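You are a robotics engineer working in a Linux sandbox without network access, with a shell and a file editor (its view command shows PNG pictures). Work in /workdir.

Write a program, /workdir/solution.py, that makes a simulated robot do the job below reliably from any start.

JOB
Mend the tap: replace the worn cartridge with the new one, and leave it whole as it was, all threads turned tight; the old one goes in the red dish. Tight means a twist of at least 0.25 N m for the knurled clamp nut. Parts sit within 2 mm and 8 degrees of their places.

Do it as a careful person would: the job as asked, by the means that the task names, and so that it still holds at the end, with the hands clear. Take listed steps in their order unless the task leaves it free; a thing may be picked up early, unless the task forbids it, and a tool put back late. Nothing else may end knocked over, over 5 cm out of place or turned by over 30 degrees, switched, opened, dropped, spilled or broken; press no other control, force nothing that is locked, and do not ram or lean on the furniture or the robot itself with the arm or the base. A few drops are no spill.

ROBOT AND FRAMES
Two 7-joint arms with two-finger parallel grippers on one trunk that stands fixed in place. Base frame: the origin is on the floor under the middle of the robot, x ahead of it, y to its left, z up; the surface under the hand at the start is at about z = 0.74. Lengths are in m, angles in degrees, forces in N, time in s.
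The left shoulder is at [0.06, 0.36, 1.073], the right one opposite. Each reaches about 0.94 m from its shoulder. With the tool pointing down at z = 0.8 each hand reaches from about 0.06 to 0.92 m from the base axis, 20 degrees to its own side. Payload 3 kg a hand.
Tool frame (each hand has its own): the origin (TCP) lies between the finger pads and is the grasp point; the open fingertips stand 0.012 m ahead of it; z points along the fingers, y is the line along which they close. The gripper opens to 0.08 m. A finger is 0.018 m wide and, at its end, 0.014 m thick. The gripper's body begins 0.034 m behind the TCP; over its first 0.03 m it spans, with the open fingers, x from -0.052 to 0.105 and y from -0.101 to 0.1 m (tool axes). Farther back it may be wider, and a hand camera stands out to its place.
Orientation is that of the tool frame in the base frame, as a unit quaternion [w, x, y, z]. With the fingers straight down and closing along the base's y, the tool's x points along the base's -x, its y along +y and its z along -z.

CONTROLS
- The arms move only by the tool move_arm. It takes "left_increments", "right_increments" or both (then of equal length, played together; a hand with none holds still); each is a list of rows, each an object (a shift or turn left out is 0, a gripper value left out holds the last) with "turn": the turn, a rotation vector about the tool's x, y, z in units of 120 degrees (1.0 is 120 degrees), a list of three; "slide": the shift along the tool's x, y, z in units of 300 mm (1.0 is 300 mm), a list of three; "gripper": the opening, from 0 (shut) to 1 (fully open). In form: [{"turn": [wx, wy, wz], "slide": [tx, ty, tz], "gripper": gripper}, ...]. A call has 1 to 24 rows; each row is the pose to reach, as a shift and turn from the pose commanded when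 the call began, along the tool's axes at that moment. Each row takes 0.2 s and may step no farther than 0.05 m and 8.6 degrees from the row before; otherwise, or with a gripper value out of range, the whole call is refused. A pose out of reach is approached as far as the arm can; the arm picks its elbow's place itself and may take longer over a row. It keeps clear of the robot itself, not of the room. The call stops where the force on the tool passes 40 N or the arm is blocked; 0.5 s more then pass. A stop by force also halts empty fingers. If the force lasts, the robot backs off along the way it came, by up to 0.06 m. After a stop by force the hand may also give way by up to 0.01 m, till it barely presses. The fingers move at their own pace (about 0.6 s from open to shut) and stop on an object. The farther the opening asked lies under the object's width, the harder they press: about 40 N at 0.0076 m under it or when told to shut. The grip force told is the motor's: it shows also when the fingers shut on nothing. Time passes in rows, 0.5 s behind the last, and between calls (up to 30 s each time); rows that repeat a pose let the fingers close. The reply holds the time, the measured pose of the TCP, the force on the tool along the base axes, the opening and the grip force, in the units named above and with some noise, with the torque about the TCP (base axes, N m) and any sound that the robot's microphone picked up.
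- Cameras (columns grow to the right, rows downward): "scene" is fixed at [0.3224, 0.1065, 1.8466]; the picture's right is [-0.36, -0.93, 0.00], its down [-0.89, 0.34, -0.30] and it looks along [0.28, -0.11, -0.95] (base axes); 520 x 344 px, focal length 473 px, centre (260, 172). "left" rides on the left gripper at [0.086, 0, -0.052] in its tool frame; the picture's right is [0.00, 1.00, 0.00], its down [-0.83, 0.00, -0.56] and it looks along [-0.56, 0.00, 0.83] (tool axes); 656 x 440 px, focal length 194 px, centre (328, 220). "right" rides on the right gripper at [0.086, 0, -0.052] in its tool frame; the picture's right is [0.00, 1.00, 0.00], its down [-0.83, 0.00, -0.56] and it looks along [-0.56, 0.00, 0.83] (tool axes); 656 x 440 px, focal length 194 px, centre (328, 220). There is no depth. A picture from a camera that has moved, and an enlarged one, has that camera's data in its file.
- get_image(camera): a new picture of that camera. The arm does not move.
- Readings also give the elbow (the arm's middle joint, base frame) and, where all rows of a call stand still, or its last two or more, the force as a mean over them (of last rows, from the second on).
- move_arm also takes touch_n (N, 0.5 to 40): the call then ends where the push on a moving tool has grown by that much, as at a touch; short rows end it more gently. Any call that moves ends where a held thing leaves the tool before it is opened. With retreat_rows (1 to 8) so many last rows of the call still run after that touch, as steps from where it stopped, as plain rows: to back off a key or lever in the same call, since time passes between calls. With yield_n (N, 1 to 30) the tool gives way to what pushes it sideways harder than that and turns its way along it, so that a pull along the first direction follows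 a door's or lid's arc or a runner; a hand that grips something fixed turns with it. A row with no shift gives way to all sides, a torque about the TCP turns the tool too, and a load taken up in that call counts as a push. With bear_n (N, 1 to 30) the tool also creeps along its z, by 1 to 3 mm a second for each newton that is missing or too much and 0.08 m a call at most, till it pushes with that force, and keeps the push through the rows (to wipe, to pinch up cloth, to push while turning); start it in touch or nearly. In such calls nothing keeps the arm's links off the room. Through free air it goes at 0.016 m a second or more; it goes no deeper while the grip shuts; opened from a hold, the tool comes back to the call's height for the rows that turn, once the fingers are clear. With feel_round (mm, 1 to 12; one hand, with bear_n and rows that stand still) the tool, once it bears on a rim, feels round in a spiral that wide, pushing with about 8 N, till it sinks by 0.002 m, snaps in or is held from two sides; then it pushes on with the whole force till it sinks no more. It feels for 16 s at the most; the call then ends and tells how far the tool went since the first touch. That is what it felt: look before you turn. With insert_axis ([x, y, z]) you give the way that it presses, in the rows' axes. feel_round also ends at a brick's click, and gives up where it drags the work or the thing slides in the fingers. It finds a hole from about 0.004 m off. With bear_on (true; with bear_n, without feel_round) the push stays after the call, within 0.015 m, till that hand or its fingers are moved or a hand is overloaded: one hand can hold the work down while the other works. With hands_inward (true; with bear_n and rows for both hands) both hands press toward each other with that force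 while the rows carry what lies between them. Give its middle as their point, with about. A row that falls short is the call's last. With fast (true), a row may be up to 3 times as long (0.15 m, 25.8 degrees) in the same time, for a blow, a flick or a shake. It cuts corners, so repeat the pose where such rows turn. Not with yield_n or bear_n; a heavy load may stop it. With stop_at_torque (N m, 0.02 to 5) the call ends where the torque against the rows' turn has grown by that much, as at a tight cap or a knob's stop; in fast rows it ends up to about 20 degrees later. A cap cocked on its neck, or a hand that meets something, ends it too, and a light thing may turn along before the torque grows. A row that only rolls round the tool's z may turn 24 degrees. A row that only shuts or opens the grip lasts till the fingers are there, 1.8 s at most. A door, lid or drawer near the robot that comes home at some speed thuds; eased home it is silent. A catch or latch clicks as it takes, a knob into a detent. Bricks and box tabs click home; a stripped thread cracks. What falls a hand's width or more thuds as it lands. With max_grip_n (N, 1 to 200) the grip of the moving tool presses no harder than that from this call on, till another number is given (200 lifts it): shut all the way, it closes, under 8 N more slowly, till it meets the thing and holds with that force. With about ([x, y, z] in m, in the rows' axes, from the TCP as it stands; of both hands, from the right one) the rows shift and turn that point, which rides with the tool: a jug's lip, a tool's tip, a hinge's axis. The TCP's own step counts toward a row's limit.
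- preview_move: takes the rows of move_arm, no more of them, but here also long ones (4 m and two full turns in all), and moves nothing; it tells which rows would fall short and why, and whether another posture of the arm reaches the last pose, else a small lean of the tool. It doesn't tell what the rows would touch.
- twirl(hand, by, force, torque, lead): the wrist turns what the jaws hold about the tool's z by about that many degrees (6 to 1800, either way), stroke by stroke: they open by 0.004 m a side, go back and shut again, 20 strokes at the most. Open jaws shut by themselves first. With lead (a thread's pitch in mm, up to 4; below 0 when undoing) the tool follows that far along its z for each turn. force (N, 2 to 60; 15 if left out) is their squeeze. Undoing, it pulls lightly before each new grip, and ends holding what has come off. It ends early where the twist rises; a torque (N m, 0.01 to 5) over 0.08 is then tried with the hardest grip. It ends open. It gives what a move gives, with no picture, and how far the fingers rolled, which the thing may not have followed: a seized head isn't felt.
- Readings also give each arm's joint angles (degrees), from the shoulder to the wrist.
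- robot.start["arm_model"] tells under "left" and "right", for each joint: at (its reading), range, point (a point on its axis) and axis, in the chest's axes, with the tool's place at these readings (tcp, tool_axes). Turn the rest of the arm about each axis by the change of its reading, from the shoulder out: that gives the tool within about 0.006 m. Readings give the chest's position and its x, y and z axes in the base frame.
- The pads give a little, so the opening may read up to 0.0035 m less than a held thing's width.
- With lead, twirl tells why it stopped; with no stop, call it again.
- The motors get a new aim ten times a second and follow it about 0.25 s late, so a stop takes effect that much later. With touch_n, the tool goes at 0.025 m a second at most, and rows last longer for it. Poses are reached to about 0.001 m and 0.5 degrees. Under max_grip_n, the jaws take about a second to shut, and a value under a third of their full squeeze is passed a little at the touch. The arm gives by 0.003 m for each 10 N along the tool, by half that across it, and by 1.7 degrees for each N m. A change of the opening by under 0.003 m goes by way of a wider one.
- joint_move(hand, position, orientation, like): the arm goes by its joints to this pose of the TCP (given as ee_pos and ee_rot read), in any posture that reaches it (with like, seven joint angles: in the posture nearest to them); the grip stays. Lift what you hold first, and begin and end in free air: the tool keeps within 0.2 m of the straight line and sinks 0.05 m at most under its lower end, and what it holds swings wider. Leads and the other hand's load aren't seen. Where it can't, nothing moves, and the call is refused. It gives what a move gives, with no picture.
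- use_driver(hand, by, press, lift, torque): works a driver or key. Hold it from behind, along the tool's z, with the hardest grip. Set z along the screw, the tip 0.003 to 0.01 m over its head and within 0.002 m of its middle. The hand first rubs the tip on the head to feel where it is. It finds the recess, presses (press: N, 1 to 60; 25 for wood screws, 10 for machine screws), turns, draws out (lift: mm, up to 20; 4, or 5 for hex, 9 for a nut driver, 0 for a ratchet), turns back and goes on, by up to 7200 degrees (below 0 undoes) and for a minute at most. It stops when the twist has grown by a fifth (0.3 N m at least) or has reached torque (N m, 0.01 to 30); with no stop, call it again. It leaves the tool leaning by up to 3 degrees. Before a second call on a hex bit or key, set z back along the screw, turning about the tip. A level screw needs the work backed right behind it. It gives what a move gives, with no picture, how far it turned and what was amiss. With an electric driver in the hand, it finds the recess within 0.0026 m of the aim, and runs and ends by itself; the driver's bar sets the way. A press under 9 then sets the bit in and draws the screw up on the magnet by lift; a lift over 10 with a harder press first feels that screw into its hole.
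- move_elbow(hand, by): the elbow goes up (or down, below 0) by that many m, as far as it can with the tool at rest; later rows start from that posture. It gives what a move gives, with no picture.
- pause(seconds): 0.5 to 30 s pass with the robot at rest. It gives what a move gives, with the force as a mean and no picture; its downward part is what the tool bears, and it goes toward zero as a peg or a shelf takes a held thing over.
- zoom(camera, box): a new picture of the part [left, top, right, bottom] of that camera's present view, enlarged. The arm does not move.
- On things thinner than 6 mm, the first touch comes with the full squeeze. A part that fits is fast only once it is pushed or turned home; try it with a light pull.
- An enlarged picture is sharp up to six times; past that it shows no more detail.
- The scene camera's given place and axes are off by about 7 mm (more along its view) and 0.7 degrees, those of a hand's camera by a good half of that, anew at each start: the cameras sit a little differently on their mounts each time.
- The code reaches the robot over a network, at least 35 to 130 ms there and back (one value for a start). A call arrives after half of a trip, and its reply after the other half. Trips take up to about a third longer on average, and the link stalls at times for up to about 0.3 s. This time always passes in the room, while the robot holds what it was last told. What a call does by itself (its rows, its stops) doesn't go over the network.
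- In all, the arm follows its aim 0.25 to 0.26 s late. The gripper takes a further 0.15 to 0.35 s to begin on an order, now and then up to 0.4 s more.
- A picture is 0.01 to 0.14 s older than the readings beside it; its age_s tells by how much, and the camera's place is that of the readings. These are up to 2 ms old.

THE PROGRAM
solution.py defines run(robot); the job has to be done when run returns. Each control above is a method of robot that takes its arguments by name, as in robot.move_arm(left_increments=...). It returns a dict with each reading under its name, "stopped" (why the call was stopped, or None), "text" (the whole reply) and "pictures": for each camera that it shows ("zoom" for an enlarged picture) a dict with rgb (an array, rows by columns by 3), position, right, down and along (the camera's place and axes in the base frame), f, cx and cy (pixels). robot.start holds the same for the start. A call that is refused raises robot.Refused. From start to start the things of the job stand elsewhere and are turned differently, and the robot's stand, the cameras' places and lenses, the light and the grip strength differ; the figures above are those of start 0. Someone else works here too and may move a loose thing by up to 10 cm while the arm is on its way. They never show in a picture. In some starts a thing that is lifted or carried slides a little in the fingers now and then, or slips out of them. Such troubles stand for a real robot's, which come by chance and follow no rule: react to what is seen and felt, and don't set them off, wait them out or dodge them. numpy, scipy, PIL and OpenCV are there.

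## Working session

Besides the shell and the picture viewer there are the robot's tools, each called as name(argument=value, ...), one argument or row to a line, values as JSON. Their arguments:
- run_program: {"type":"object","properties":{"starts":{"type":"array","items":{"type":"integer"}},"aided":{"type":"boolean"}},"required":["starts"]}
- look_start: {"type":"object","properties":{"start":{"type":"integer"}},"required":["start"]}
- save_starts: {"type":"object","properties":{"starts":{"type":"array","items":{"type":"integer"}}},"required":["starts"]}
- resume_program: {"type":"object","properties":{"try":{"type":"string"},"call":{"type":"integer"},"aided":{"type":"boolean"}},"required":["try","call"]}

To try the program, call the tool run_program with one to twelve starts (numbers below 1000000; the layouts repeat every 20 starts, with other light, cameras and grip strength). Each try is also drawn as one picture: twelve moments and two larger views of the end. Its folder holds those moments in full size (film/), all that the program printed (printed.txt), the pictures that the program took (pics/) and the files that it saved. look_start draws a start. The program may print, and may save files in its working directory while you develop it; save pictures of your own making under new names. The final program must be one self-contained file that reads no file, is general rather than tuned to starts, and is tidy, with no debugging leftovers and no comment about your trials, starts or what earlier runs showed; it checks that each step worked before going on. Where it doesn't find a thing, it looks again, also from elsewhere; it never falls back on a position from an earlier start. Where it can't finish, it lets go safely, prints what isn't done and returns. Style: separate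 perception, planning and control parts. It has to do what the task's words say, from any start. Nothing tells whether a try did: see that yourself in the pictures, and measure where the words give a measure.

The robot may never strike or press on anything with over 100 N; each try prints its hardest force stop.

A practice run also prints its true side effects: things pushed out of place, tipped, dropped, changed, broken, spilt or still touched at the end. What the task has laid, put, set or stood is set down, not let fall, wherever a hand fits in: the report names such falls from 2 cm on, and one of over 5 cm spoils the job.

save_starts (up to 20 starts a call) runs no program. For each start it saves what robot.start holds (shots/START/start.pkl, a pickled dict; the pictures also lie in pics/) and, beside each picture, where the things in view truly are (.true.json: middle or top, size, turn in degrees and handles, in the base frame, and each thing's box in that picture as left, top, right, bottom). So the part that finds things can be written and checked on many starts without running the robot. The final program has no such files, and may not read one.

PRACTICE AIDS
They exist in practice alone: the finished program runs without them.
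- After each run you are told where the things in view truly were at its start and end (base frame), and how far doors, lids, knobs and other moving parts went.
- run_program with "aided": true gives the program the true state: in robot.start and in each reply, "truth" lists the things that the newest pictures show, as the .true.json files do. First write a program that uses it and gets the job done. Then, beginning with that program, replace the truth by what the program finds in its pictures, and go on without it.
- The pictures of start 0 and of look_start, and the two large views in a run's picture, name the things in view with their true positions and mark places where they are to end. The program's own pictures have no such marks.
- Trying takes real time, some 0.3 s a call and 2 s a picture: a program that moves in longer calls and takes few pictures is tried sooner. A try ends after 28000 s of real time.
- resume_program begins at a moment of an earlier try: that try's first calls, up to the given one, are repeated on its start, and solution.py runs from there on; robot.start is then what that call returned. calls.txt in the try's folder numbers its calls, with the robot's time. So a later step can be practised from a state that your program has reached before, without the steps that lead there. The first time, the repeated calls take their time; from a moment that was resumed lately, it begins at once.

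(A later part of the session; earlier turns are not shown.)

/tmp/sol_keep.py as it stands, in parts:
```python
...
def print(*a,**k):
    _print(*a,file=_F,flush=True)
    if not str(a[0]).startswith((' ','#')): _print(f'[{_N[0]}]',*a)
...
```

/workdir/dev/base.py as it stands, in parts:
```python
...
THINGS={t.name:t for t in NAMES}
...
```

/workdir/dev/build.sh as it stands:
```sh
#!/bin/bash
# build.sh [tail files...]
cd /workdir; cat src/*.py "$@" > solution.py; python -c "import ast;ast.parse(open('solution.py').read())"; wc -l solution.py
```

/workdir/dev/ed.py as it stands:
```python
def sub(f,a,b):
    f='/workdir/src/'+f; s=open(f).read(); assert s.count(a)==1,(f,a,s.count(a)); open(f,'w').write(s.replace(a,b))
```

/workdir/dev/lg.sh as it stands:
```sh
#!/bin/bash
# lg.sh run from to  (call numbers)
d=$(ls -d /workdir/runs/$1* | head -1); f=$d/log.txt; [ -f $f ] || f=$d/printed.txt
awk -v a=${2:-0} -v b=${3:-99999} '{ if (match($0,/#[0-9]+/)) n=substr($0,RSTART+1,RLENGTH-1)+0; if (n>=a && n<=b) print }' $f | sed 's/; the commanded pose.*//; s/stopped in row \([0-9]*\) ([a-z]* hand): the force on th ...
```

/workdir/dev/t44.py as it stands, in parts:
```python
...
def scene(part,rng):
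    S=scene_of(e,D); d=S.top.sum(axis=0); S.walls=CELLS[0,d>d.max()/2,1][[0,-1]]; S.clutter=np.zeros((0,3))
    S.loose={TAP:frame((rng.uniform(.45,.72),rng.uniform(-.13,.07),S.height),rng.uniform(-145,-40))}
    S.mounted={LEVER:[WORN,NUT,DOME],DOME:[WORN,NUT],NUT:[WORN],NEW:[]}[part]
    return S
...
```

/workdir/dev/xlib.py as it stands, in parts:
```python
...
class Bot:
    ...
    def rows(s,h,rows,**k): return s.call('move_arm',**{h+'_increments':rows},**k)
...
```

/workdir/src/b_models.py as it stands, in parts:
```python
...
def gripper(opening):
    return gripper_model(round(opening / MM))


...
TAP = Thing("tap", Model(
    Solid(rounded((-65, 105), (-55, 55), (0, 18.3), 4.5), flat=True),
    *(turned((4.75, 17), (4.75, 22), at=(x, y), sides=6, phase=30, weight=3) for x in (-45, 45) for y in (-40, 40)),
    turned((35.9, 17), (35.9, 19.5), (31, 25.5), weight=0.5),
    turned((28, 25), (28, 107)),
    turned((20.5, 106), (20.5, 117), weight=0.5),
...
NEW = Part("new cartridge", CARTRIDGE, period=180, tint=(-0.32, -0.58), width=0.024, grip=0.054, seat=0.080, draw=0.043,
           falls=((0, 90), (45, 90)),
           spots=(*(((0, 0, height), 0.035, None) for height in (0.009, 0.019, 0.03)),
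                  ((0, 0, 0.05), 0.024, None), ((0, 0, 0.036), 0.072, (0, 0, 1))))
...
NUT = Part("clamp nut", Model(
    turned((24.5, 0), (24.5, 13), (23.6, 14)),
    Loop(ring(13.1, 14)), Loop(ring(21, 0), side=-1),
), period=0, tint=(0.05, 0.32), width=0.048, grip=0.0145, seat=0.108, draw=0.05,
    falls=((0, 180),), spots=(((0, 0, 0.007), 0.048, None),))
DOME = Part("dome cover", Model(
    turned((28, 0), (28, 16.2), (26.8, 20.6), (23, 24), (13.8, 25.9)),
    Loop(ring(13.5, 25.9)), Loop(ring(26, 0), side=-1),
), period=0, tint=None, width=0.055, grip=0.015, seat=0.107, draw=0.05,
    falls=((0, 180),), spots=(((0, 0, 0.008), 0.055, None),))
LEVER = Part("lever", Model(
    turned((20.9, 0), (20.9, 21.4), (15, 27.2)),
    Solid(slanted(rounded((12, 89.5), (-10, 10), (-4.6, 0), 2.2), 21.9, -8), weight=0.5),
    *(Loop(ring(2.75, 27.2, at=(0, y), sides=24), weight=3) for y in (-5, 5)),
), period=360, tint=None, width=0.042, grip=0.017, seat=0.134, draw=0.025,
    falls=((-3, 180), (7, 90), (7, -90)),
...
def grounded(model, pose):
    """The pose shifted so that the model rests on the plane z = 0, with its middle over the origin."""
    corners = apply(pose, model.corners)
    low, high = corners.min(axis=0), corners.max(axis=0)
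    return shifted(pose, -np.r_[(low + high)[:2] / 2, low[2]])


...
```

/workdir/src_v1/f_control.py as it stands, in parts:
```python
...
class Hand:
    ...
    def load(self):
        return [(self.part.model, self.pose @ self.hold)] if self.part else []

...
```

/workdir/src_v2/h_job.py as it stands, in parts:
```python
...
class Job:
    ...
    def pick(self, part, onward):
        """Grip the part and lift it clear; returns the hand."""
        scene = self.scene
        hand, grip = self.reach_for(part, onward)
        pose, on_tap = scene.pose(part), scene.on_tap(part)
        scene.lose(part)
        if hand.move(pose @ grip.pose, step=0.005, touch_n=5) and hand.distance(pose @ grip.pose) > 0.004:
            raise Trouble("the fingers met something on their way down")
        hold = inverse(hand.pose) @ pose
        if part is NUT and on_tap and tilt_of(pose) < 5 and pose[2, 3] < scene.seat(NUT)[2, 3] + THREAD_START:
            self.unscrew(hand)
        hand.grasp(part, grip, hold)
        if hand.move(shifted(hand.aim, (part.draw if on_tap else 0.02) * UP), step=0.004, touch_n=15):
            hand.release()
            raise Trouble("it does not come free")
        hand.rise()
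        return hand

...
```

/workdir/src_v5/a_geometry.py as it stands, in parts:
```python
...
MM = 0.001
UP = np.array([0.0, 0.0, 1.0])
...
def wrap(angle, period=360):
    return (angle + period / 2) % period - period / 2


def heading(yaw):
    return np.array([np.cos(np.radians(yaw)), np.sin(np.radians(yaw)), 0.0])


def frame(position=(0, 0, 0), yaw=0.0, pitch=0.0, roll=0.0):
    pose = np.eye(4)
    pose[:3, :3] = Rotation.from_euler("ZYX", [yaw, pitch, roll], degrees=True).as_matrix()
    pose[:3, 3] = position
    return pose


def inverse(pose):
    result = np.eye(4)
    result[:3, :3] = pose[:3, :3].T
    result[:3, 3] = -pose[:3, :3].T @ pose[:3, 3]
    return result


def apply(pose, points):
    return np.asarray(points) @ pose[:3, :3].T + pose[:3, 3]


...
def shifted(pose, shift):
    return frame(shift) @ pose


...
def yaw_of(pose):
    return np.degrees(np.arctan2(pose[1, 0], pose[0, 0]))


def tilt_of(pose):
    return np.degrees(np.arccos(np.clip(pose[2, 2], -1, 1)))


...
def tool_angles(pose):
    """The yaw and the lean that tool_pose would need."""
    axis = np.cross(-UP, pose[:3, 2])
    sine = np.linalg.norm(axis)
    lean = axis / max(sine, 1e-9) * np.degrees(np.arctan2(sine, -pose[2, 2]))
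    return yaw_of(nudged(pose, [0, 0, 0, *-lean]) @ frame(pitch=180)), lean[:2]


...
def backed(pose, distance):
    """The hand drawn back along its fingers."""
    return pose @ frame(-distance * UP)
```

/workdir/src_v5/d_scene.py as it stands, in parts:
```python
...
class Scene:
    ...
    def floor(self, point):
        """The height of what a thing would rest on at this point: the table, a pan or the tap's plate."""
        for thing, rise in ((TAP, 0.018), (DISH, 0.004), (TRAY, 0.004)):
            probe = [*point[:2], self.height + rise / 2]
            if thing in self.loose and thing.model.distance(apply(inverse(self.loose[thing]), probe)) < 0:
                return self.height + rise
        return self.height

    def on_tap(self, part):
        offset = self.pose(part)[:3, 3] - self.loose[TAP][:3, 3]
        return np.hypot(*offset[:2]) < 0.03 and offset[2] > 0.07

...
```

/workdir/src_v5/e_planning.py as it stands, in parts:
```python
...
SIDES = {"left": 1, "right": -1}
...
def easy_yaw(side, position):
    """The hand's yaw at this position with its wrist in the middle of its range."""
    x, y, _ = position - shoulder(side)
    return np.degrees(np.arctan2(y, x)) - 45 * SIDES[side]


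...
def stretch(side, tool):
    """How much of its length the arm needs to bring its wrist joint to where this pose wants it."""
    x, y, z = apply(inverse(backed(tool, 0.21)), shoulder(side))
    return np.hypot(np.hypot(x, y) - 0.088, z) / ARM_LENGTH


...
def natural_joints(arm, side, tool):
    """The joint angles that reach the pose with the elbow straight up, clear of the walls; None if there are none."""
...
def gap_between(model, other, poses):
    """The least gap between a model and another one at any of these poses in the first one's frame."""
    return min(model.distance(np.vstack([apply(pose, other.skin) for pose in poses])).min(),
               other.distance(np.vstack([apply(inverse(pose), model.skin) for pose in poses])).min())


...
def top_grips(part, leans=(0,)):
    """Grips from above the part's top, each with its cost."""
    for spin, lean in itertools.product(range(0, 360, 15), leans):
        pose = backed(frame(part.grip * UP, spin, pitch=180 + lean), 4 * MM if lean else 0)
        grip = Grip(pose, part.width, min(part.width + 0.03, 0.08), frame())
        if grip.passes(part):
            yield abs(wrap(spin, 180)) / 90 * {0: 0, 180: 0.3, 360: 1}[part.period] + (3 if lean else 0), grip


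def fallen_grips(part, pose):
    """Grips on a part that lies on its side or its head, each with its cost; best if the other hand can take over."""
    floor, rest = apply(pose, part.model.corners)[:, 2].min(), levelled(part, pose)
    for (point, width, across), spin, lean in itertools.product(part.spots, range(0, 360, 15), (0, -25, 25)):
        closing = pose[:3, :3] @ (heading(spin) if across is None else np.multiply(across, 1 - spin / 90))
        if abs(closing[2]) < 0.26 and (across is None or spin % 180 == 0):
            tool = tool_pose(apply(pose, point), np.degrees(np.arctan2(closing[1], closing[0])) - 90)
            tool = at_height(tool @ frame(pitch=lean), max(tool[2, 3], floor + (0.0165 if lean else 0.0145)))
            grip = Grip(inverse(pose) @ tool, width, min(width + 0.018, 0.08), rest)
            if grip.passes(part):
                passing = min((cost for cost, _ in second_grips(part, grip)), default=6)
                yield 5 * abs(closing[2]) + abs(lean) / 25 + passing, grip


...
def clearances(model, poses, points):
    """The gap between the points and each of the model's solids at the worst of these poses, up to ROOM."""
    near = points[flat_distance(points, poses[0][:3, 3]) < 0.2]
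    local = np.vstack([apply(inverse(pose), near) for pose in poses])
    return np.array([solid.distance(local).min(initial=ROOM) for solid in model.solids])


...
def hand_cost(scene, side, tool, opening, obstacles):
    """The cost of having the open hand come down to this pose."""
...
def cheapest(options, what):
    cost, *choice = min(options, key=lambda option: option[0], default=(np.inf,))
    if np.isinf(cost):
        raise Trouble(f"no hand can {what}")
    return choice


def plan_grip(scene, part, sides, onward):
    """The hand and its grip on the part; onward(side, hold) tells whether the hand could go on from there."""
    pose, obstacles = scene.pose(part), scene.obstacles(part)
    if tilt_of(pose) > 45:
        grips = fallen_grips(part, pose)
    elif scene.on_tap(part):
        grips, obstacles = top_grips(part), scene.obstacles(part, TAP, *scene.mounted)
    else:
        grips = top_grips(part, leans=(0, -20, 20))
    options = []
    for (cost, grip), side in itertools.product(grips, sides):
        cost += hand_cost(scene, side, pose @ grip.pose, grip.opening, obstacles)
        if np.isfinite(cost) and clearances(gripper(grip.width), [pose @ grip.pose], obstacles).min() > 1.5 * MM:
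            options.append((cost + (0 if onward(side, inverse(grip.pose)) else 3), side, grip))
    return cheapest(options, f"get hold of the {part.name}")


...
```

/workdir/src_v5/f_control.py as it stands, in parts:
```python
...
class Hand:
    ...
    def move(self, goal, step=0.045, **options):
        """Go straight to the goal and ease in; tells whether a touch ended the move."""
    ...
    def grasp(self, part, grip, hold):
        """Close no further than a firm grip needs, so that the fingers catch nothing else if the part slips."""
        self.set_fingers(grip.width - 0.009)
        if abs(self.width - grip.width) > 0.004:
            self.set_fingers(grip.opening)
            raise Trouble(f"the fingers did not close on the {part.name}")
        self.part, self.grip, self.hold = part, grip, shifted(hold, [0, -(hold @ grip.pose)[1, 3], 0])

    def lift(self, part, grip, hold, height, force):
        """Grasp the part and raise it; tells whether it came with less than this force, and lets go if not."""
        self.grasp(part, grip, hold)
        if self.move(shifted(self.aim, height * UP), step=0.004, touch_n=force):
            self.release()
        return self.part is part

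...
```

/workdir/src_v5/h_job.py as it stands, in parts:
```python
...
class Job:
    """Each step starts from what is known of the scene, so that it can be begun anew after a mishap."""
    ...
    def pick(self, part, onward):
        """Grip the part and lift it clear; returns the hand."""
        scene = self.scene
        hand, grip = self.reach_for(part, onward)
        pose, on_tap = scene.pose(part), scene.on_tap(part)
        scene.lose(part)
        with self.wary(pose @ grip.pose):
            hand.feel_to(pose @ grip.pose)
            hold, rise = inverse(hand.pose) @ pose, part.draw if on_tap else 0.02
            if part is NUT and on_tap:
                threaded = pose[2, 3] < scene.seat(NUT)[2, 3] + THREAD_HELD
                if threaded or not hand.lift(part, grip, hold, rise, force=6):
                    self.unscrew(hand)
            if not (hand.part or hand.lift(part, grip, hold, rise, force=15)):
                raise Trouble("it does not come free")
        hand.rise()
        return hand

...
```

```bash
cd /workdir/dev && python - <<'EOF'
from ed import *
sub('e_planning.py','''def fallen_grips(part, pose):''','''def fallen_grips(part, pose, leans):''')
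sub('e_planning.py','''range(0, 360, 15), (0, -25, 25)):''','''range(0, 360, 15), leans):''')
sub('e_planning.py','''def plan_grip(scene, part, sides, onward):
    """The hand and its grip on the part; onward(side, hold) tells whether the hand could go on from there."""
    pose, obstacles = scene.pose(part), scene.obstacles(part)
    if tilt_of(pose) > 45:
        grips = fallen_grips(part, pose)
    elif scene.on_tap(part):
        grips, obstacles = top_grips(part), scene.obstacles(part, TAP, *scene.mounted)
    else:
        grips = top_grips(part, leans=(0, -20, 20))
    options = []
    for (cost, grip), side in itertools.product(grips, sides):
        cost += hand_cost(scene, side, pose @ grip.pose, grip.opening, obstacles)
        if np.isfinite(cost) and clearances(gripper(grip.width), [pose @ grip.pose], obstacles).min() > 1.5 * MM:
            options.append((cost + (0 if onward(side, inverse(grip.pose)) else 3), side, grip))
    return cheapest(options, f"get hold of the {part.name}")
''','''def grip_options(scene, part, sides, leans):
    """The costs, hands and grips for which there is room round the part."""
    pose, obstacles = scene.pose(part), scene.obstacles(part)
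    if tilt_of(pose) > 45:
        grips = fallen_grips(part, pose, leans)
    elif scene.on_tap(part):
        grips, obstacles = top_grips(part), scene.obstacles(part, TAP, *scene.mounted)
    else:
        grips = top_grips(part, leans)
    for (cost, grip), side in itertools.product(grips, sides):
        cost += hand_cost(scene, side, pose @ grip.pose, grip.opening, obstacles)
        if np.isfinite(cost) and clearances(gripper(grip.width), [pose @ grip.pose], obstacles).min() > 1.5 * MM:
            yield cost, side, grip


def plan_grip(scene, part, sides, onward):
    """The hand and its grip on the part; onward(side, hold) tells whether the hand could go on from there.

    The hand leans far only where there is no other way."""
    options = [*grip_options(scene, part, sides, (0, -25, 25))] or grip_options(scene, part, sides, (-38, 38, -50, 50))
    return cheapest([(cost + (0 if onward(side, inverse(grip.pose)) else 3), side, grip)
                     for cost, side, grip in options], f"get hold of the {part.name}")
''')
sub('e_planning.py','''[part.period] + (3 if lean else 0), grip''','''[part.period] + abs(lean) / 8, grip''')
sub('h_job.py','''            hold, rise = inverse(hand.pose) @ pose, part.draw if on_tap else 0.02
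''','''            hold = inverse(hand.pose) @ pose
            rise = part.draw * UP if on_tap else 0.02 * hand.aim[:3, 2] / hand.aim[2, 2]
''')
sub('f_control.py','''    def lift(self, part, grip, hold, height, force):
        """Grasp the part and raise it; tells whether it came with less than this force, and lets go if not."""
        self.grasp(part, grip, hold)
        if self.move(shifted(self.aim, height * UP), step=0.004, touch_n=force):''','''    def lift(self, part, grip, hold, rise, force):
        """Grasp the part and raise it; tells whether it came with less than this force, and lets go if not."""
        self.grasp(part, grip, hold)
        if self.move(shifted(self.aim, rise), step=0.004, touch_n=force):''')
EOF
grep -n "lift(" ../src/*.py
cat > t45.py <<'EOF'
from t44 import *
import t44,base
# speed: skip hand-over costs
base.second_grips=lambda part,held: iter(())
def two(a):
    name,k,seed=a; part=THINGS[name]; rng=np.random.default_rng(seed); S=scene(part,rng)
    pitch,roll=[(0,0),*part.falls][k]
    while True:
        r=0.16*np.sqrt(rng.uniform()); p=S.loose[TAP][:3,3]+r*heading(rng.uniform(0,360)); p[2]=S.floor(p)
        pose=shifted(grounded(part.model,frame(yaw=rng.uniform(0,360),pitch=pitch,roll=roll)),p+0.0006*UP)
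        if gap_between(TAP.model,part.model,[inverse(S.loose[TAP])@pose])>-0.0003: break
    S.loose[part]=pose; rel=inverse(S.loose[TAP])@pose
    try:
        side,g=plan_grip(S,part,SIDES,lambda s,h:True); lean=round(180-tilt_of(pose@g.pose))
        nj=natural_joints(ARM[side],side,pose@g.pose) is not None
    except Trouble: lean=-1; nj=False
    return lean,nj,(apply(rel,part.model.middle)*1000).round().astype(int)
ARM=pickle.load(open(sorted(glob.glob('/workdir/shots/*/start.pkl'))[0],'rb'))['arm_model']
if __name__=='__main__':
    N=int(sys.argv[1])
    with Pool(2) as P:
        for part in (LEVER,DOME,NEW):
            for k,f in enumerate([(0,0),*part.falls]):
                if (part is LEVER and k==1) or (part is NEW and k!=1): continue
                R=P.map(two,[(part.name,k,s) for s in range(N)])
                print(part.name,f,'fail',[list(map(int,r[2][:2])) for r in R if r[0]<0],'wide',[(r[0],r[1],*map(int,r[2][:2])) for r in R if r[0]>30],'nojoints',sum(1 for r in R if 0<=r[0]<30 and not r[1]),flush=True)
EOF
time timeout 550 python t45.py 60
```

```text
../src/f_control.py:176:    def lift(self, part, grip, hold, rise, force):
../src/h_job.py:85:                if threaded or not hand.lift(part, grip, hold, rise, force=6):
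../src/h_job.py:87:            if not (hand.part or hand.lift(part, grip, hold, rise, force=15)):
lever (0, 0) fail [[62, -87], [-12, -80]] wide [(38, True, 106, 108)] nojoints 1
lever (7, 90) fail [[105, 108], [80, -28], [6, 42], [55, 49]] wide [(50, True, 82, 19), (50, True, 111, -68)] nojoints 2
lever (7, -90) fail [[68, 105], [-32, 134]] wide [(50, True, 84, -30), (50, True, 76, -69)] nojoints 2
dome cover (0, 0) fail [[67, 7]] wide [(50, True, 94, -2), (50, True, 76, 19), (50, True, 90, -12)] nojoints 1
dome cover (0, 180) fail [[133, 2], [94, -2], [67, 7]] wide [(50, True, 76, 19), (50, True, 90, -12), (50, True, 83, -31)] nojoints 0
new cartridge (0, 90) fail [[61, 103], [93, 0], [87, -30], [50, 49], [59, 53], [-31, 137]] wide [(50, True, 92, -14)] nojoints 1
real	1m6.039s
user	2m4.843s
sys	0m0.652s
```

```bash
cd /workdir/dev && cat > t46.py <<'EOF'
from t45 import *
def mk(part,k,seed):
    rng=np.random.default_rng(seed); S=scene(part,rng); pitch,roll=[(0,0),*part.falls][k]
    while True:
        r=0.16*np.sqrt(rng.uniform()); p=S.loose[TAP][:3,3]+r*heading(rng.uniform(0,360)); p[2]=S.floor(p)
        pose=shifted(grounded(part.model,frame(yaw=rng.uniform(0,360),pitch=pitch,roll=roll)),p+0.0006*UP)
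        if gap_between(TAP.model,part.model,[inverse(S.loose[TAP])@pose])>-0.0003: break
    S.loose[part]=pose; return S,pose
for part,k,want in ((LEVER,2,(105,108)),(LEVER,3,(68,105)),(LEVER,3,(-32,134)),(NEW,1,(61,103)),(NEW,1,(-31,137)),(LEVER,0,(62,-87)),(LEVER,0,(-12,-80))):
    for s in range(60):
        S,pose=mk(part,k,s); m=(apply(inverse(S.loose[TAP])@pose,part.model.middle)*1000).round()
        if tuple(m[:2])==want: break
    print(part.name,k,want,'abs',pose[:3,3],round(yaw_of(pose)),'tap',S.loose[TAP][:3,3],round(yaw_of(S.loose[TAP])))
    obs=S.obstacles(part); rows=[]
    for c,g in (fallen_grips(part,pose,(0,-25,25,-38,38)) if k else top_grips(part,(0,-25,25,-38,38))):
        tool=pose@g.pose; way=[tool, backed(tool, 0.02), *(shifted(backed(tool, 0.04), rise * UP) for rise in (0, 0.04))]
        cl=clearances(gripper(g.opening),way,obs).min()
        if cl>0.0015:
            for side in SIDES: rows.append((round(stretch(side,tool),2),side,round(180-tilt_of(tool)),round(abs(wrap(tool_angles(tool)[0] - easy_yaw(side, tool[:3, 3])))),natural_joints(ARM[side],side,tool) is not None))
    print('   ',[(float(a),b[0],c,d,e) for a,b,c,d,e in sorted(rows)[:5]])
EOF
python t46.py
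```

```text
lever 2 (105, 108) abs [ 0.859 -0.011  0.761] -168 tap [0.68  0.047 0.74 ] -65
    [(1.0, 'r', 38, 122, True), (1.02, 'l', 38, 99, True), (1.03, 'r', 25, 122, False), (1.04, 'l', 25, 99, False), (1.05, 'l', 0, 106, False)]
lever 3 (68, 105) abs [0.771 0.039 0.761] -32 tap [0.683 0.041 0.74 ] -60
    [(1.01, 'l', 25, 136, True), (1.07, 'r', 25, 85, False), (1.08, 'l', 0, 44, False), (1.08, 'l', 0, 136, False), (1.11, 'l', 0, 44, False)]
lever 3 (-32, 134) abs [ 0.781 -0.029  0.761] 24 tap [0.675 0.044 0.74 ] -122
    [(1.01, 'r', 0, 44, True), (1.01, 'r', 0, 44, True), (1.01, 'r', 0, 45, True), (1.01, 'r', 0, 45, True), (1.01, 'r', 0, 46, True)]
new cartridge 1 (61, 103) abs [0.823 0.07  0.758] -32 tap [0.683 0.041 0.74 ] -60
    [(1.04, 'l', 0, 54, False), (1.04, 'l', 0, 54, False), (1.04, 'l', 0, 54, False), (1.04, 'l', 0, 55, False), (1.04, 'l', 0, 55, False)]
new cartridge 1 (-31, 137) abs [0.792 0.031 0.758] 24 tap [0.675 0.044 0.74 ] -122
    [(1.03, 'l', 0, 4, False), (1.03, 'l', 0, 4, False), (1.03, 'l', 0, 4, False), (1.03, 'l', 0, 176, False), (1.03, 'l', 0, 176, False)]
lever 0 (62, -87) abs [ 0.598 -0.131  0.74 ] -95 tap [ 0.678 -0.098  0.74 ] -86
    []
lever 0 (-12, -80) abs [ 0.522 -0.086  0.74 ] 129 tap [ 0.57  -0.016  0.74 ] -50
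    []
```

```bash
cd /workdir/dev && python mkresume.py 054_start91 63 "take the lever" lever && cd .. && dev/build.sh dev/tail.py dev/resume.py && cat dev/probe.py
```

```text
57 ['tap', 'red dish', 'tray', 'new cartridge'] ['worn cartridge', 'clamp nut', 'dome cover', 'lever'] 131100
1898 solution.py


# ---- dev: injected drops   step -> (low, high, tilt sigma, min tilt)
_SCEN={'put the worn':(0.02,0.04,5,0),'fit the new':(0.03,0.06,5,42)}
_RNG=[None]; _ARM=[None]
_attempt=attempt
def attempt(name,step,count):
    if _RNG[0] is None: _RNG[0]=np.random.default_rng(int(abs(_J[0].link.readings['left_ee_pos'][0]*1e4+_J[0].link.readings['right_ee_pos'][1]*1e7)))
    _ARM[0]=next((v for k,v in _SCEN.items() if name.startswith(k)),None)
    return _attempt(name,step,3)
def _drop(h):
    h.play([shifted(h.aim,[.002*k,0,.01*k]) for k in (1,2,3,3)],opening=min(.08,h.grip.width+0.008))
    h.check_hold({'stopped':'left the tool'})
_rise=Hand.rise
def _r(self):
    if self.part and _ARM[0]:
        lo,hi,sig,mn=_ARM[0]; _ARM[0]=None; R=_RNG[0]; z=R.uniform(lo,hi)
        t=np.r_[R.normal(0,sig,2),0]+mn*self.aim[:3,1]*R.choice([-1,1])
        self.move(shifted(self.aim,z*UP)); self.move(nudged(self.aim,[0,0,0,*t]))
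        print(f'INJECT drop {self.part.name} {z:.3f} tilt {t.round()} at {self.pose[:3,3]}'); _drop(self)
    _rise(self)
Hand.rise=_r
```

resume_program(
  try="054_start91",
  call=63,
  aided=true,
)

```text
start 91: the program ran to its end; ended at 857 s after 243 calls; force stops 0; side effects: none; picture: runs/055_start91/film.png
truly, at the start (base frame, m): mixer tap middle [0.605, 0.035, 0.798], turned -141.0 degrees; new cartridge middle [0.482, 0.315, 0.777], turned -162.0 degrees; chrome dome cover middle [0.627, 0.052, 0.859], turned -141.0 degrees; tap lever middle [0.6, 0.031, 0.892], turned -141.0 degrees; mixer scrap top [0.694, -0.194, 0.744], turned -68.0 degrees; red dish middle [0.694, -0.194, 0.751], turned -68.0 degrees
truly, at the end (base frame, m): mixer tap middle [0.605, 0.035, 0.798], turned -142.0 degrees; new cartridge middle [0.627, 0.052, 0.856], turned 38.0 degrees; chrome dome cover middle [0.626, 0.052, 0.859], turned -141.0 degrees; knurled clamp nut middle [0.627, 0.052, 0.855], turned -157.0 degrees; tap lever middle [0.6, 0.031, 0.892], turned -142.0 degrees; worn cartridge middle [0.693, -0.194, 0.78], turned -120.0 degrees; mixer scrap top [0.694, -0.194, 0.744], turned -68.0 degrees
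[241] The tap is mended.
```

```bash
cd /workdir && dev/lg.sh 055_start91 0 60 170 | grep -v "fit_around1" | head -40; cat > dev/wide.py <<'EOF'


# ---- dev: first pick of each loose part with a steep lean
_WIDE=set(); _go=grip_options; _pick=Job.pick
def grip_options(scene,part,sides,leans):
    if part not in _WIDE and not scene.on_tap(part):
        o=[*_go(scene,part,sides,(-50,50) if part in (NEW,DOME) else (-38,38) if part is NUT else (-50,50))]
        if o: return o
    return _go(scene,part,sides,leans)
def _p(self,part,onward):
    loose=self.scene.pose(part) is not None and not self.scene.on_tap(part)
    try: h=_pick(self,part,onward); print('   LEAN',part.name,round(180-tilt_of(h.pose))); return h
    finally:
        if loose: _WIDE.add(part)
Job.pick=_p
EOF
dev/build.sh dev/tail.py dev/wide.py
```

```text
#0 t=126 pick ['lever'] []
 #4 t=136 l joint_move ['hand', 'position', 'orientation', 'like'] p=[0.6732, -0.0118, 1.03] F=[0.5, 0.4, -0.4] Tz=0.0 w=0.0717 g=0.1 [31.2, 32.8, 0.1, 77.6, -0.4, 69.6, 
 #8 t=146 l joint_move ['hand', 'position', 'orientation', 'like'] p=[0.6218, -0.0277, 1.0299] F=[-0.7, 0.0, 0.2] Tz=-0.01 w=0.0717 g=0.2 [32.5, 25.7, 2.5, 88.9, -1.1, 65
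 #10 fit_again1 tap s=0.44 p=[0.6262 0.0512 0.7395] yaw=-141.1 err [ 0.2 -0.7 0. ] tyaw -141.0
 #10 fit_on_tap3 lever s=-0.04 p=[0.6267 0.0512 0.8693] yaw=-151.7 tilt=0.1 gap [ 0.4 -0.1 -4.3] err [-42.3 58.1 120.4] tyaw 143.0 ttilt 90
 #10 fit_askew3 lever s=0.06 p=[0.6207 0.0573 0.8502] yaw=-150.5 tilt=13.3 err [-44.8 61.1 103.6] tyaw 143.0 ttilt 90
 #12 t=158 l joint_move ['hand', 'position', 'orientation', 'like'] p=[0.7049, 0.0754, 1.0296] F=[0.2, -0.8, -0.4] Tz=0.02 w=0.0717 g=0.1 [23.2, 30.2, 0.8, 81.8, -0.4, 68
 #23 t=192 l joint_move ['hand', 'position', 'orientation', 'like'] p=[0.4196, 0.0846, 1.0297] F=[-0.1, -0.1, -0.6] Tz=0.02 w=0.0717 g=0.0 [35.5, -13.2, 1.9, 139.7, 0.6, 
 #27 t=201 l joint_move ['hand', 'position', 'orientation', 'like'] p=[0.42, 0.0739, 1.0302] F=[0.4, 1.0, -0.4] Tz=-0.02 w=0.0717 g=0.0 [38.3, -12.2, 0.2, 138.7, -0.2, 53
 #28 fit_around3 lever s=0.09 p=[0.3989 0.1972 0.7604] yaw=-90.4 tilt=90.0 err [-223.3 186.3 -9.7] tyaw 143.0 ttilt 90
 #28 fit_askew3 lever s=0.09 p=[0.3989 0.1972 0.7604] yaw=-90.4 tilt=90.0 err [-223.3 186.3 -9.7] tyaw 143.0 ttilt 90
 #32 t=220 l joint_move ['hand', 'position', 'orientation', 'like'] p=[0.4202, -0.0087, 1.0296] F=[-0.1, -0.9, 0.3] Tz=-0.02 w=0.0717 g=0.1 [42.0, -2.9, 3.7, 128.5, 0.1, 
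 #36 fit_around3 lever s=0.10 p=[0.3985 0.0528 0.7604] yaw=90.4 tilt=90.0 err [-223.7 109.7 -9.7] tyaw 143.0 ttilt 90
 #36 fit_askew3 lever s=0.10 p=[0.3985 0.0528 0.7604] yaw=90.4 tilt=90.0 err [-223.7 109.7 -9.7] tyaw 143.0 ttilt 90
 #39 t=248 l joint_move ['hand', 'position', 'orientation', 'like'] p=[0.6753, -0.0118, 1.029] F=[0.1, 1.0, 0.3] Tz=-0.01 w=0.0717 g=0.1 [31.3, 33.2, -0.2, 77.1, -0.1, 69
 #44 t=262 r joint_move ['hand', 'position', 'orientation', 'like'] p=[0.601, -0.0061, 1.0308] F=[-0.3, -0.2, 0.3] Tz=0.0 w=0.08 g=0.1 [32.9, 18.8, 0.3, 99.2, 0.0, 61.7, 
 #47 t=268 r joint_move ['hand', 'position', 'orientation', 'like'] p=[0.6721, 0.0516, 1.0293] F=[-0.3, 0.3, -0.2] Tz=-0.01 w=0.08 g=0.1 [34.3, 37.9, -0.6, 69.4, 0.4, 72.
 #51 t=278 r joint_move ['hand', 'position', 'orientation', 'like'] p=[0.7216, 0.0322, 1.0298] F=[-1.2, 0.3, -0.8] Tz=0.01 w=0.08 g=0.0 [30.8, 47.3, -0.2, 53.3, 0.0, 79.3
 #52 fit_around3 lever s=0.22 p=[ 0.6769 -0.0293 0.7604] yaw=139.9 tilt=90.0 err [ 1.1 2.5 -9.7] tyaw 143.0 ttilt 90
 #52 fit_askew3 lever s=0.31 p=[ 0.6767 -0.0292 0.7587] yaw=142.3 tilt=88.5 err [ 0.5 1. -4.2] tyaw 143.0 ttilt 90
 #55 t=300 r joint_move ['hand', 'position', 'orientation', 'like'] p=[0.6682, -0.0397, 0.9653] F=[-0.6, 1.3, 0.2] Tz=0.01 w=0.08 g=0.2 [26.7, 30.2, 1.3, 91.7, -0.9, 58.4
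 #56 fit_again1 lever s=0.41 p=[ 0.6762 -0.0292 0.7587] yaw=142.8 tilt=88.5 err [-0.1 0.8 -4.2] tyaw 143.0 ttilt 90
 #58 fit_again1 lever s=0.37 p=[ 0.676 -0.0289 0.7587] yaw=143.6 tilt=88.5 err [-0.4 0.5 -4.2] tyaw 143.0 ttilt 90
 #60 t=309 r play ['touch_n'] p=[0.6681, -0.0413, 0.7587] F=[-0.8, -0.1, -0.6] Tz=-0.01 w=0.0449 g=0.1 
1896 solution.py
```

run_program(
  starts=[1,2,3,6],
  aided=true,
)

```text
start 1: the program ran to its end; ended at 779 s after 297 calls; force stops 0; side effects: none; picture: runs/056_start1/film.png
truly, at the start (base frame, m): mixer tap middle [0.534, -0.141, 0.798], turned -49.0 degrees; new cartridge middle [0.532, 0.33, 0.777], turned -6.0 degrees; chrome dome cover middle [0.516, -0.121, 0.859], turned -49.0 degrees; tap lever middle [0.538, -0.146, 0.892], turned -49.0 degrees; mixer scrap top [0.5, -0.39, 0.744], turned -62.0 degrees; red dish middle [0.5, -0.39, 0.751], turned -62.0 degrees; tap leaflet middle [0.799, -0.163, 0.873], turned -77.0 degrees; grey parts tray middle [0.454, 0.117, 0.746], turned -78.0 degrees
truly, at the end (base frame, m): mixer tap middle [0.534, -0.141, 0.798], turned -49.0 degrees; new cartridge middle [0.516, -0.121, 0.856], turned -48.0 degrees; chrome dome cover middle [0.516, -0.12, 0.859], turned -79.0 degrees; tap lever middle [0.538, -0.147, 0.892], turned -49.0 degrees; worn cartridge middle [0.5, -0.39, 0.78], turned -140.0 degrees; mixer scrap top [0.5, -0.39, 0.744], turned -62.0 degrees
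[297] The tap is mended.

start 2: the program ran to its end; ended at 839 s after 330 calls; force stops 0; side effects: none; picture: runs/056_start2/film.png
truly, at the start (base frame, m): mixer tap middle [0.71, -0.006, 0.798], turned -58.0 degrees; new cartridge middle [0.667, 0.37, 0.78], turned -98.0 degrees; chrome dome cover middle [0.696, 0.017, 0.859], turned -58.0 degrees; tap lever middle [0.714, -0.012, 0.892], turned -58.0 degrees; mixer scrap top [0.64, -0.243, 0.744], turned -116.0 degrees; red dish middle [0.64, -0.243, 0.751], turned -116.0 degrees
truly, at the end (base frame, m): mixer tap middle [0.71, -0.006, 0.798], turned -58.0 degrees; new cartridge middle [0.696, 0.018, 0.856], turned -58.0 degrees; chrome dome cover middle [0.695, 0.017, 0.859], turned -57.0 degrees; knurled clamp nut middle [0.696, 0.017, 0.855], turned -102.0 degrees; tap lever middle [0.714, -0.012, 0.892], turned -58.0 degrees; worn cartridge middle [0.641, -0.244, 0.78], turned -120.0 degrees; mixer scrap top [0.64, -0.243, 0.744], turned -116.0 degrees
[179] Trying to fit the clamp nut: the clamp nut is not where it was.
[330] The tap is mended.

start 3: the program ran to its end; ended at 817 s after 315 calls; force stops 0; side effects: none; picture: runs/056_start3/film.png
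truly, at the start (base frame, m): mixer tap middle [0.604, -0.035, 0.798], turned -130.0 degrees; new cartridge middle [0.566, 0.241, 0.78], turned 132.0 degrees; chrome dome cover middle [0.622, -0.014, 0.859], turned -130.0 degrees; tap lever middle [0.6, -0.041, 0.892], turned -130.0 degrees; mixer scrap top [0.542, -0.284, 0.744], turned -114.0 degrees; red dish middle [0.542, -0.284, 0.751], turned -114.0 degrees; grey parts tray middle [0.578, 0.251, 0.746], turned -65.0 degrees
truly, at the end (base frame, m): mixer tap middle [0.604, -0.035, 0.798], turned -130.0 degrees; new cartridge middle [0.622, -0.014, 0.856], turned 51.0 degrees; chrome dome cover middle [0.621, -0.014, 0.859], turned -132.0 degrees; tap lever middle [0.6, -0.04, 0.892], turned -130.0 degrees; worn cartridge middle [0.542, -0.284, 0.78], turned -120.0 degrees; mixer scrap top [0.542, -0.284, 0.744], turned -114.0 degrees
[131] Trying to fit the new cartridge: the new cartridge slipped out of the fingers.
[226] Trying to fit the dome cover: the right arm did not get to its goal.
[315] The tap is mended.

start 6: the program ran to its end; ended at 2864 s after 926 calls; force stops 0; side effects: none; picture: runs/056_start6/film.png
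truly, at the start (base frame, m): mixer tap middle [0.606, -0.14, 0.798], turned -90.0 degrees; new cartridge middle [0.727, 0.149, 0.78], turned 143.0 degrees; chrome dome cover middle [0.606, -0.112, 0.859], turned -90.0 degrees; tap lever middle [0.606, -0.146, 0.892], turned -90.0 degrees; mixer scrap top [0.729, -0.359, 0.744], turned -97.0 degrees; grey parts tray middle [0.659, 0.109, 0.746], turned -107.0 degrees
truly, at the end (base frame, m): mixer tap middle [0.606, -0.14, 0.798], turned -90.0 degrees; new cartridge middle [0.727, 0.149, 0.78], turned 143.0 degrees; chrome dome cover middle [0.606, -0.112, 0.859], turned -90.0 degrees; knurled clamp nut middle [0.606, -0.112, 0.855], turned -90.0 degrees; tap lever middle [0.726, -0.003, 0.759], turned 63.0 degrees; worn cartridge middle [0.606, -0.112, 0.856], turned -90.0 degrees; mixer scrap top [0.729, -0.359, 0.744], turned -97.0 degrees
[82] Trying to take the lever off: the lever slipped out of the fingers.
[227] Trying to take the lever off: the lever is not found.
[371] Trying to take the lever off: the lever is not found.
[525] Trying to take the lever off: the lever is not found.
[666] Trying to take the lever off: the lever is not found.
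[768] Trying to take the lever off: the right hand met something on its way.
[925] Trying to take the lever off: the lever is not found.
[926] Not done: take the lever off; take the dome cover off; take the clamp nut off; put the worn cartridge in the red dish; fit the new cartridge; fit the clamp nut; fit the dome cover; fit the lever; see that the worn cartridge is still in the dish; clear the hands.
```

```bash
cd /workdir && dev/build.sh && dev/lg.sh 056_start6 74 228 170 | grep -v joint_move | awk '!/fit_around1/ || /s=0.(1[4-9]|[2-9])/' | head -70; cat runs/056_start6/printed.txt | tail -3 | cut -c1-200
```

```text
1818 solution.py
 #75 fit_again1 tap s=0.46 p=[ 0.6062 -0.1125 0.7398] yaw=-90.0 err [0.2 0.5 0.3] tyaw -90.0
 #77 t=147 r play ['touch_n'] p=[0.6063, -0.1126, 0.8909] F=[0.2, 0.9, -0.2] Tz=-0.02 w=0.0719 g=0.1 
 #78 t=148 r set_fingers [] p=[0.6063, -0.1127, 0.891] F=[0.1, 0.2, 0.1] Tz=0.0 w=0.0417 g=31.2 
 #79 t=150 r play ['touch_n'] p=[0.6062, -0.1115, 0.9163] F=[0.7, 0.3, -1.6] Tz=0.03 w=0.0417 g=31.4 pop 
 LEAN lever 0
#80 t=152 park [] ['right']
 #81 t=154 r play [] p=[0.6847, -0.4258, 0.9651] F=[0.5, -2.2, -0.6] Tz=0.01 w=0.0328 g=0.1 thud stopped in row 10 (right hand): the held thing left the tool
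 #82 t=156 r set_fingers [] p=[0.6845, -0.4217, 0.9666] F=[0.0, -0.8, -0.5] Tz=0.03 w=0.0719 g=0.0 
Trying to take the lever off: the lever slipped out of the fingers.
#82 t=156 pick ['lever'] []
 #86 fit_around1 lever s=0.20 p=[ 0.9948 -0.4287 0.7607] yaw=-168.1 tilt=90.0 err [ 232.2 -416. -2.4] tyaw 63.0 ttilt 116
 #88 fit_around1 lever s=0.17 p=[ 0.8997 -0.2864 0.7607] yaw=-150.8 tilt=90.0 err [ 135.9 -285. -2.4] tyaw 63.0 ttilt 116
 #89 fit_around1 lever s=0.19 p=[ 0.9474 -0.5536 0.7607] yaw=167.8 tilt=90.0 err [ 192. -526.8 -2.4] tyaw 63.0 ttilt 116
 #90 fit_around1 lever s=0.20 p=[ 0.9 -0.2775 0.7693] yaw=-71.5 tilt=177.0 err [ 185.1 -307.6 -4.9] tyaw 63.0 ttilt 116
 #98 fit_around3 lever s=0.19 p=[ 0.9944 -0.4229 0.7607] yaw=-170.5 tilt=90.0 err [ 232.2 -408.7 -2.4] tyaw 63.0 ttilt 116
 #98 fit_askew3 lever s=0.19 p=[ 0.9944 -0.4229 0.7607] yaw=-170.5 tilt=90.0 err [ 232.2 -408.7 -2.4] tyaw 63.0 ttilt 116
 #109 fit_around3 lever s=0.11 p=[ 0.91 -0.2792 0.7607] yaw=-79.3 tilt=90.0 err [ 173.6 -312.5 -2.4] tyaw 63.0 ttilt 116
 #109 fit_askew3 lever s=0.17 p=[ 0.9148 -0.2839 0.74 ] yaw=-80.4 tilt=108.8 err [ 178.7 -317.5 -16. ] tyaw 63.0 ttilt 116
 #114 fit_around1 lever s=0.23 p=[ 0.4489 -0.2948 0.7607] yaw=-21.4 tilt=90.0 err [-239.5 -288.3 -2.4] tyaw 63.0 ttilt 116
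 #116 fit_around1 lever s=0.17 p=[ 0.4263 -0.5571 0.7607] yaw=17.9 tilt=90.0 err [-272.8 -527.5 -2.4] tyaw 63.0 ttilt 116
 #126 fit_around3 lever s=0.10 p=[ 0.501 -0.2373 0.7607] yaw=-88.9 tilt=90.0 err [-241.4 -268.4 -2.4] tyaw 63.0 ttilt 116
 #126 fit_askew3 lever s=0.10 p=[ 0.501 -0.2373 0.7607] yaw=-88.9 tilt=90.0 err [-241.4 -268.4 -2.4] tyaw 63.0 ttilt 116
 #135 fit_around3 lever s=0.06 p=[ 0.4512 -0.4792 0.7607] yaw=-91.1 tilt=90.0 err [-258.4 -510.3 -2.4] tyaw 63.0 ttilt 116
 #135 fit_askew3 lever s=0.15 p=[ 0.4471 -0.4901 0.7316] yaw=-88.6 tilt=96.1 err [-261.2 -519.3 -17.4] tyaw 63.0 ttilt 116
 #143 fit_around1 lever s=0.32 p=[ 0.9712 -0.266 0.7607] yaw=-161.4 tilt=90.0 err [ 207.8 -257.7 -2.4] tyaw 63.0 ttilt 116
 #154 fit_around3 lever s=0.19 p=[ 0.9199 -0.2834 0.7607] yaw=16.5 tilt=90.0 err [ 221.5 -254.5 -2.4] tyaw 63.0 ttilt 116
 #154 fit_askew3 lever s=0.19 p=[ 0.9199 -0.2834 0.7607] yaw=16.5 tilt=90.0 err [ 221.5 -254.5 -2.4] tyaw 63.0 ttilt 116
 #181 fit_around3 lever s=0.08 p=[ 0.7443 -0.0169 0.7607] yaw=69.7 tilt=90.0 err [14.1 23.7 -2.4] tyaw 63.0 ttilt 116
 #181 fit_askew3 lever s=0.18 p=[ 0.745 -0.0015 0.7656] yaw=67.1 tilt=99.9 err [ 14.5 33.5 -13.4] tyaw 63.0 ttilt 116
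 #189 fit_around1 lever s=0.21 p=[0.9024 0.0566 0.7607] yaw=-151.0 tilt=90.0 err [155.1 28.3 -2.4] tyaw 63.0 ttilt 116
 #199 fit_around3 lever s=0.08 p=[ 0.9269 -0.0078 0.7607] yaw=-159.9 tilt=90.0 err [163.3 -0.4 -2.4] tyaw 63.0 ttilt 116
 #199 fit_askew3 lever s=0.17 p=[ 0.9267 -0.0117 0.7559] yaw=-161.5 tilt=100.2 err [165.2 -2.9 -15.5] tyaw 63.0 ttilt 116
Trying to take the lever off: the lever is not found.
#227 t=596 pick ['lever'] []
[768] Trying to take the lever off: the right hand met something on its way.
[925] Trying to take the lever off: the lever is not found.
[926] Not done: take the lever off; take the dome cover off; take the clamp nut off; put the worn cartridge in the red dish; fit the new cartridge; fit the clamp nut; fit the dome cover; fit the lever
```

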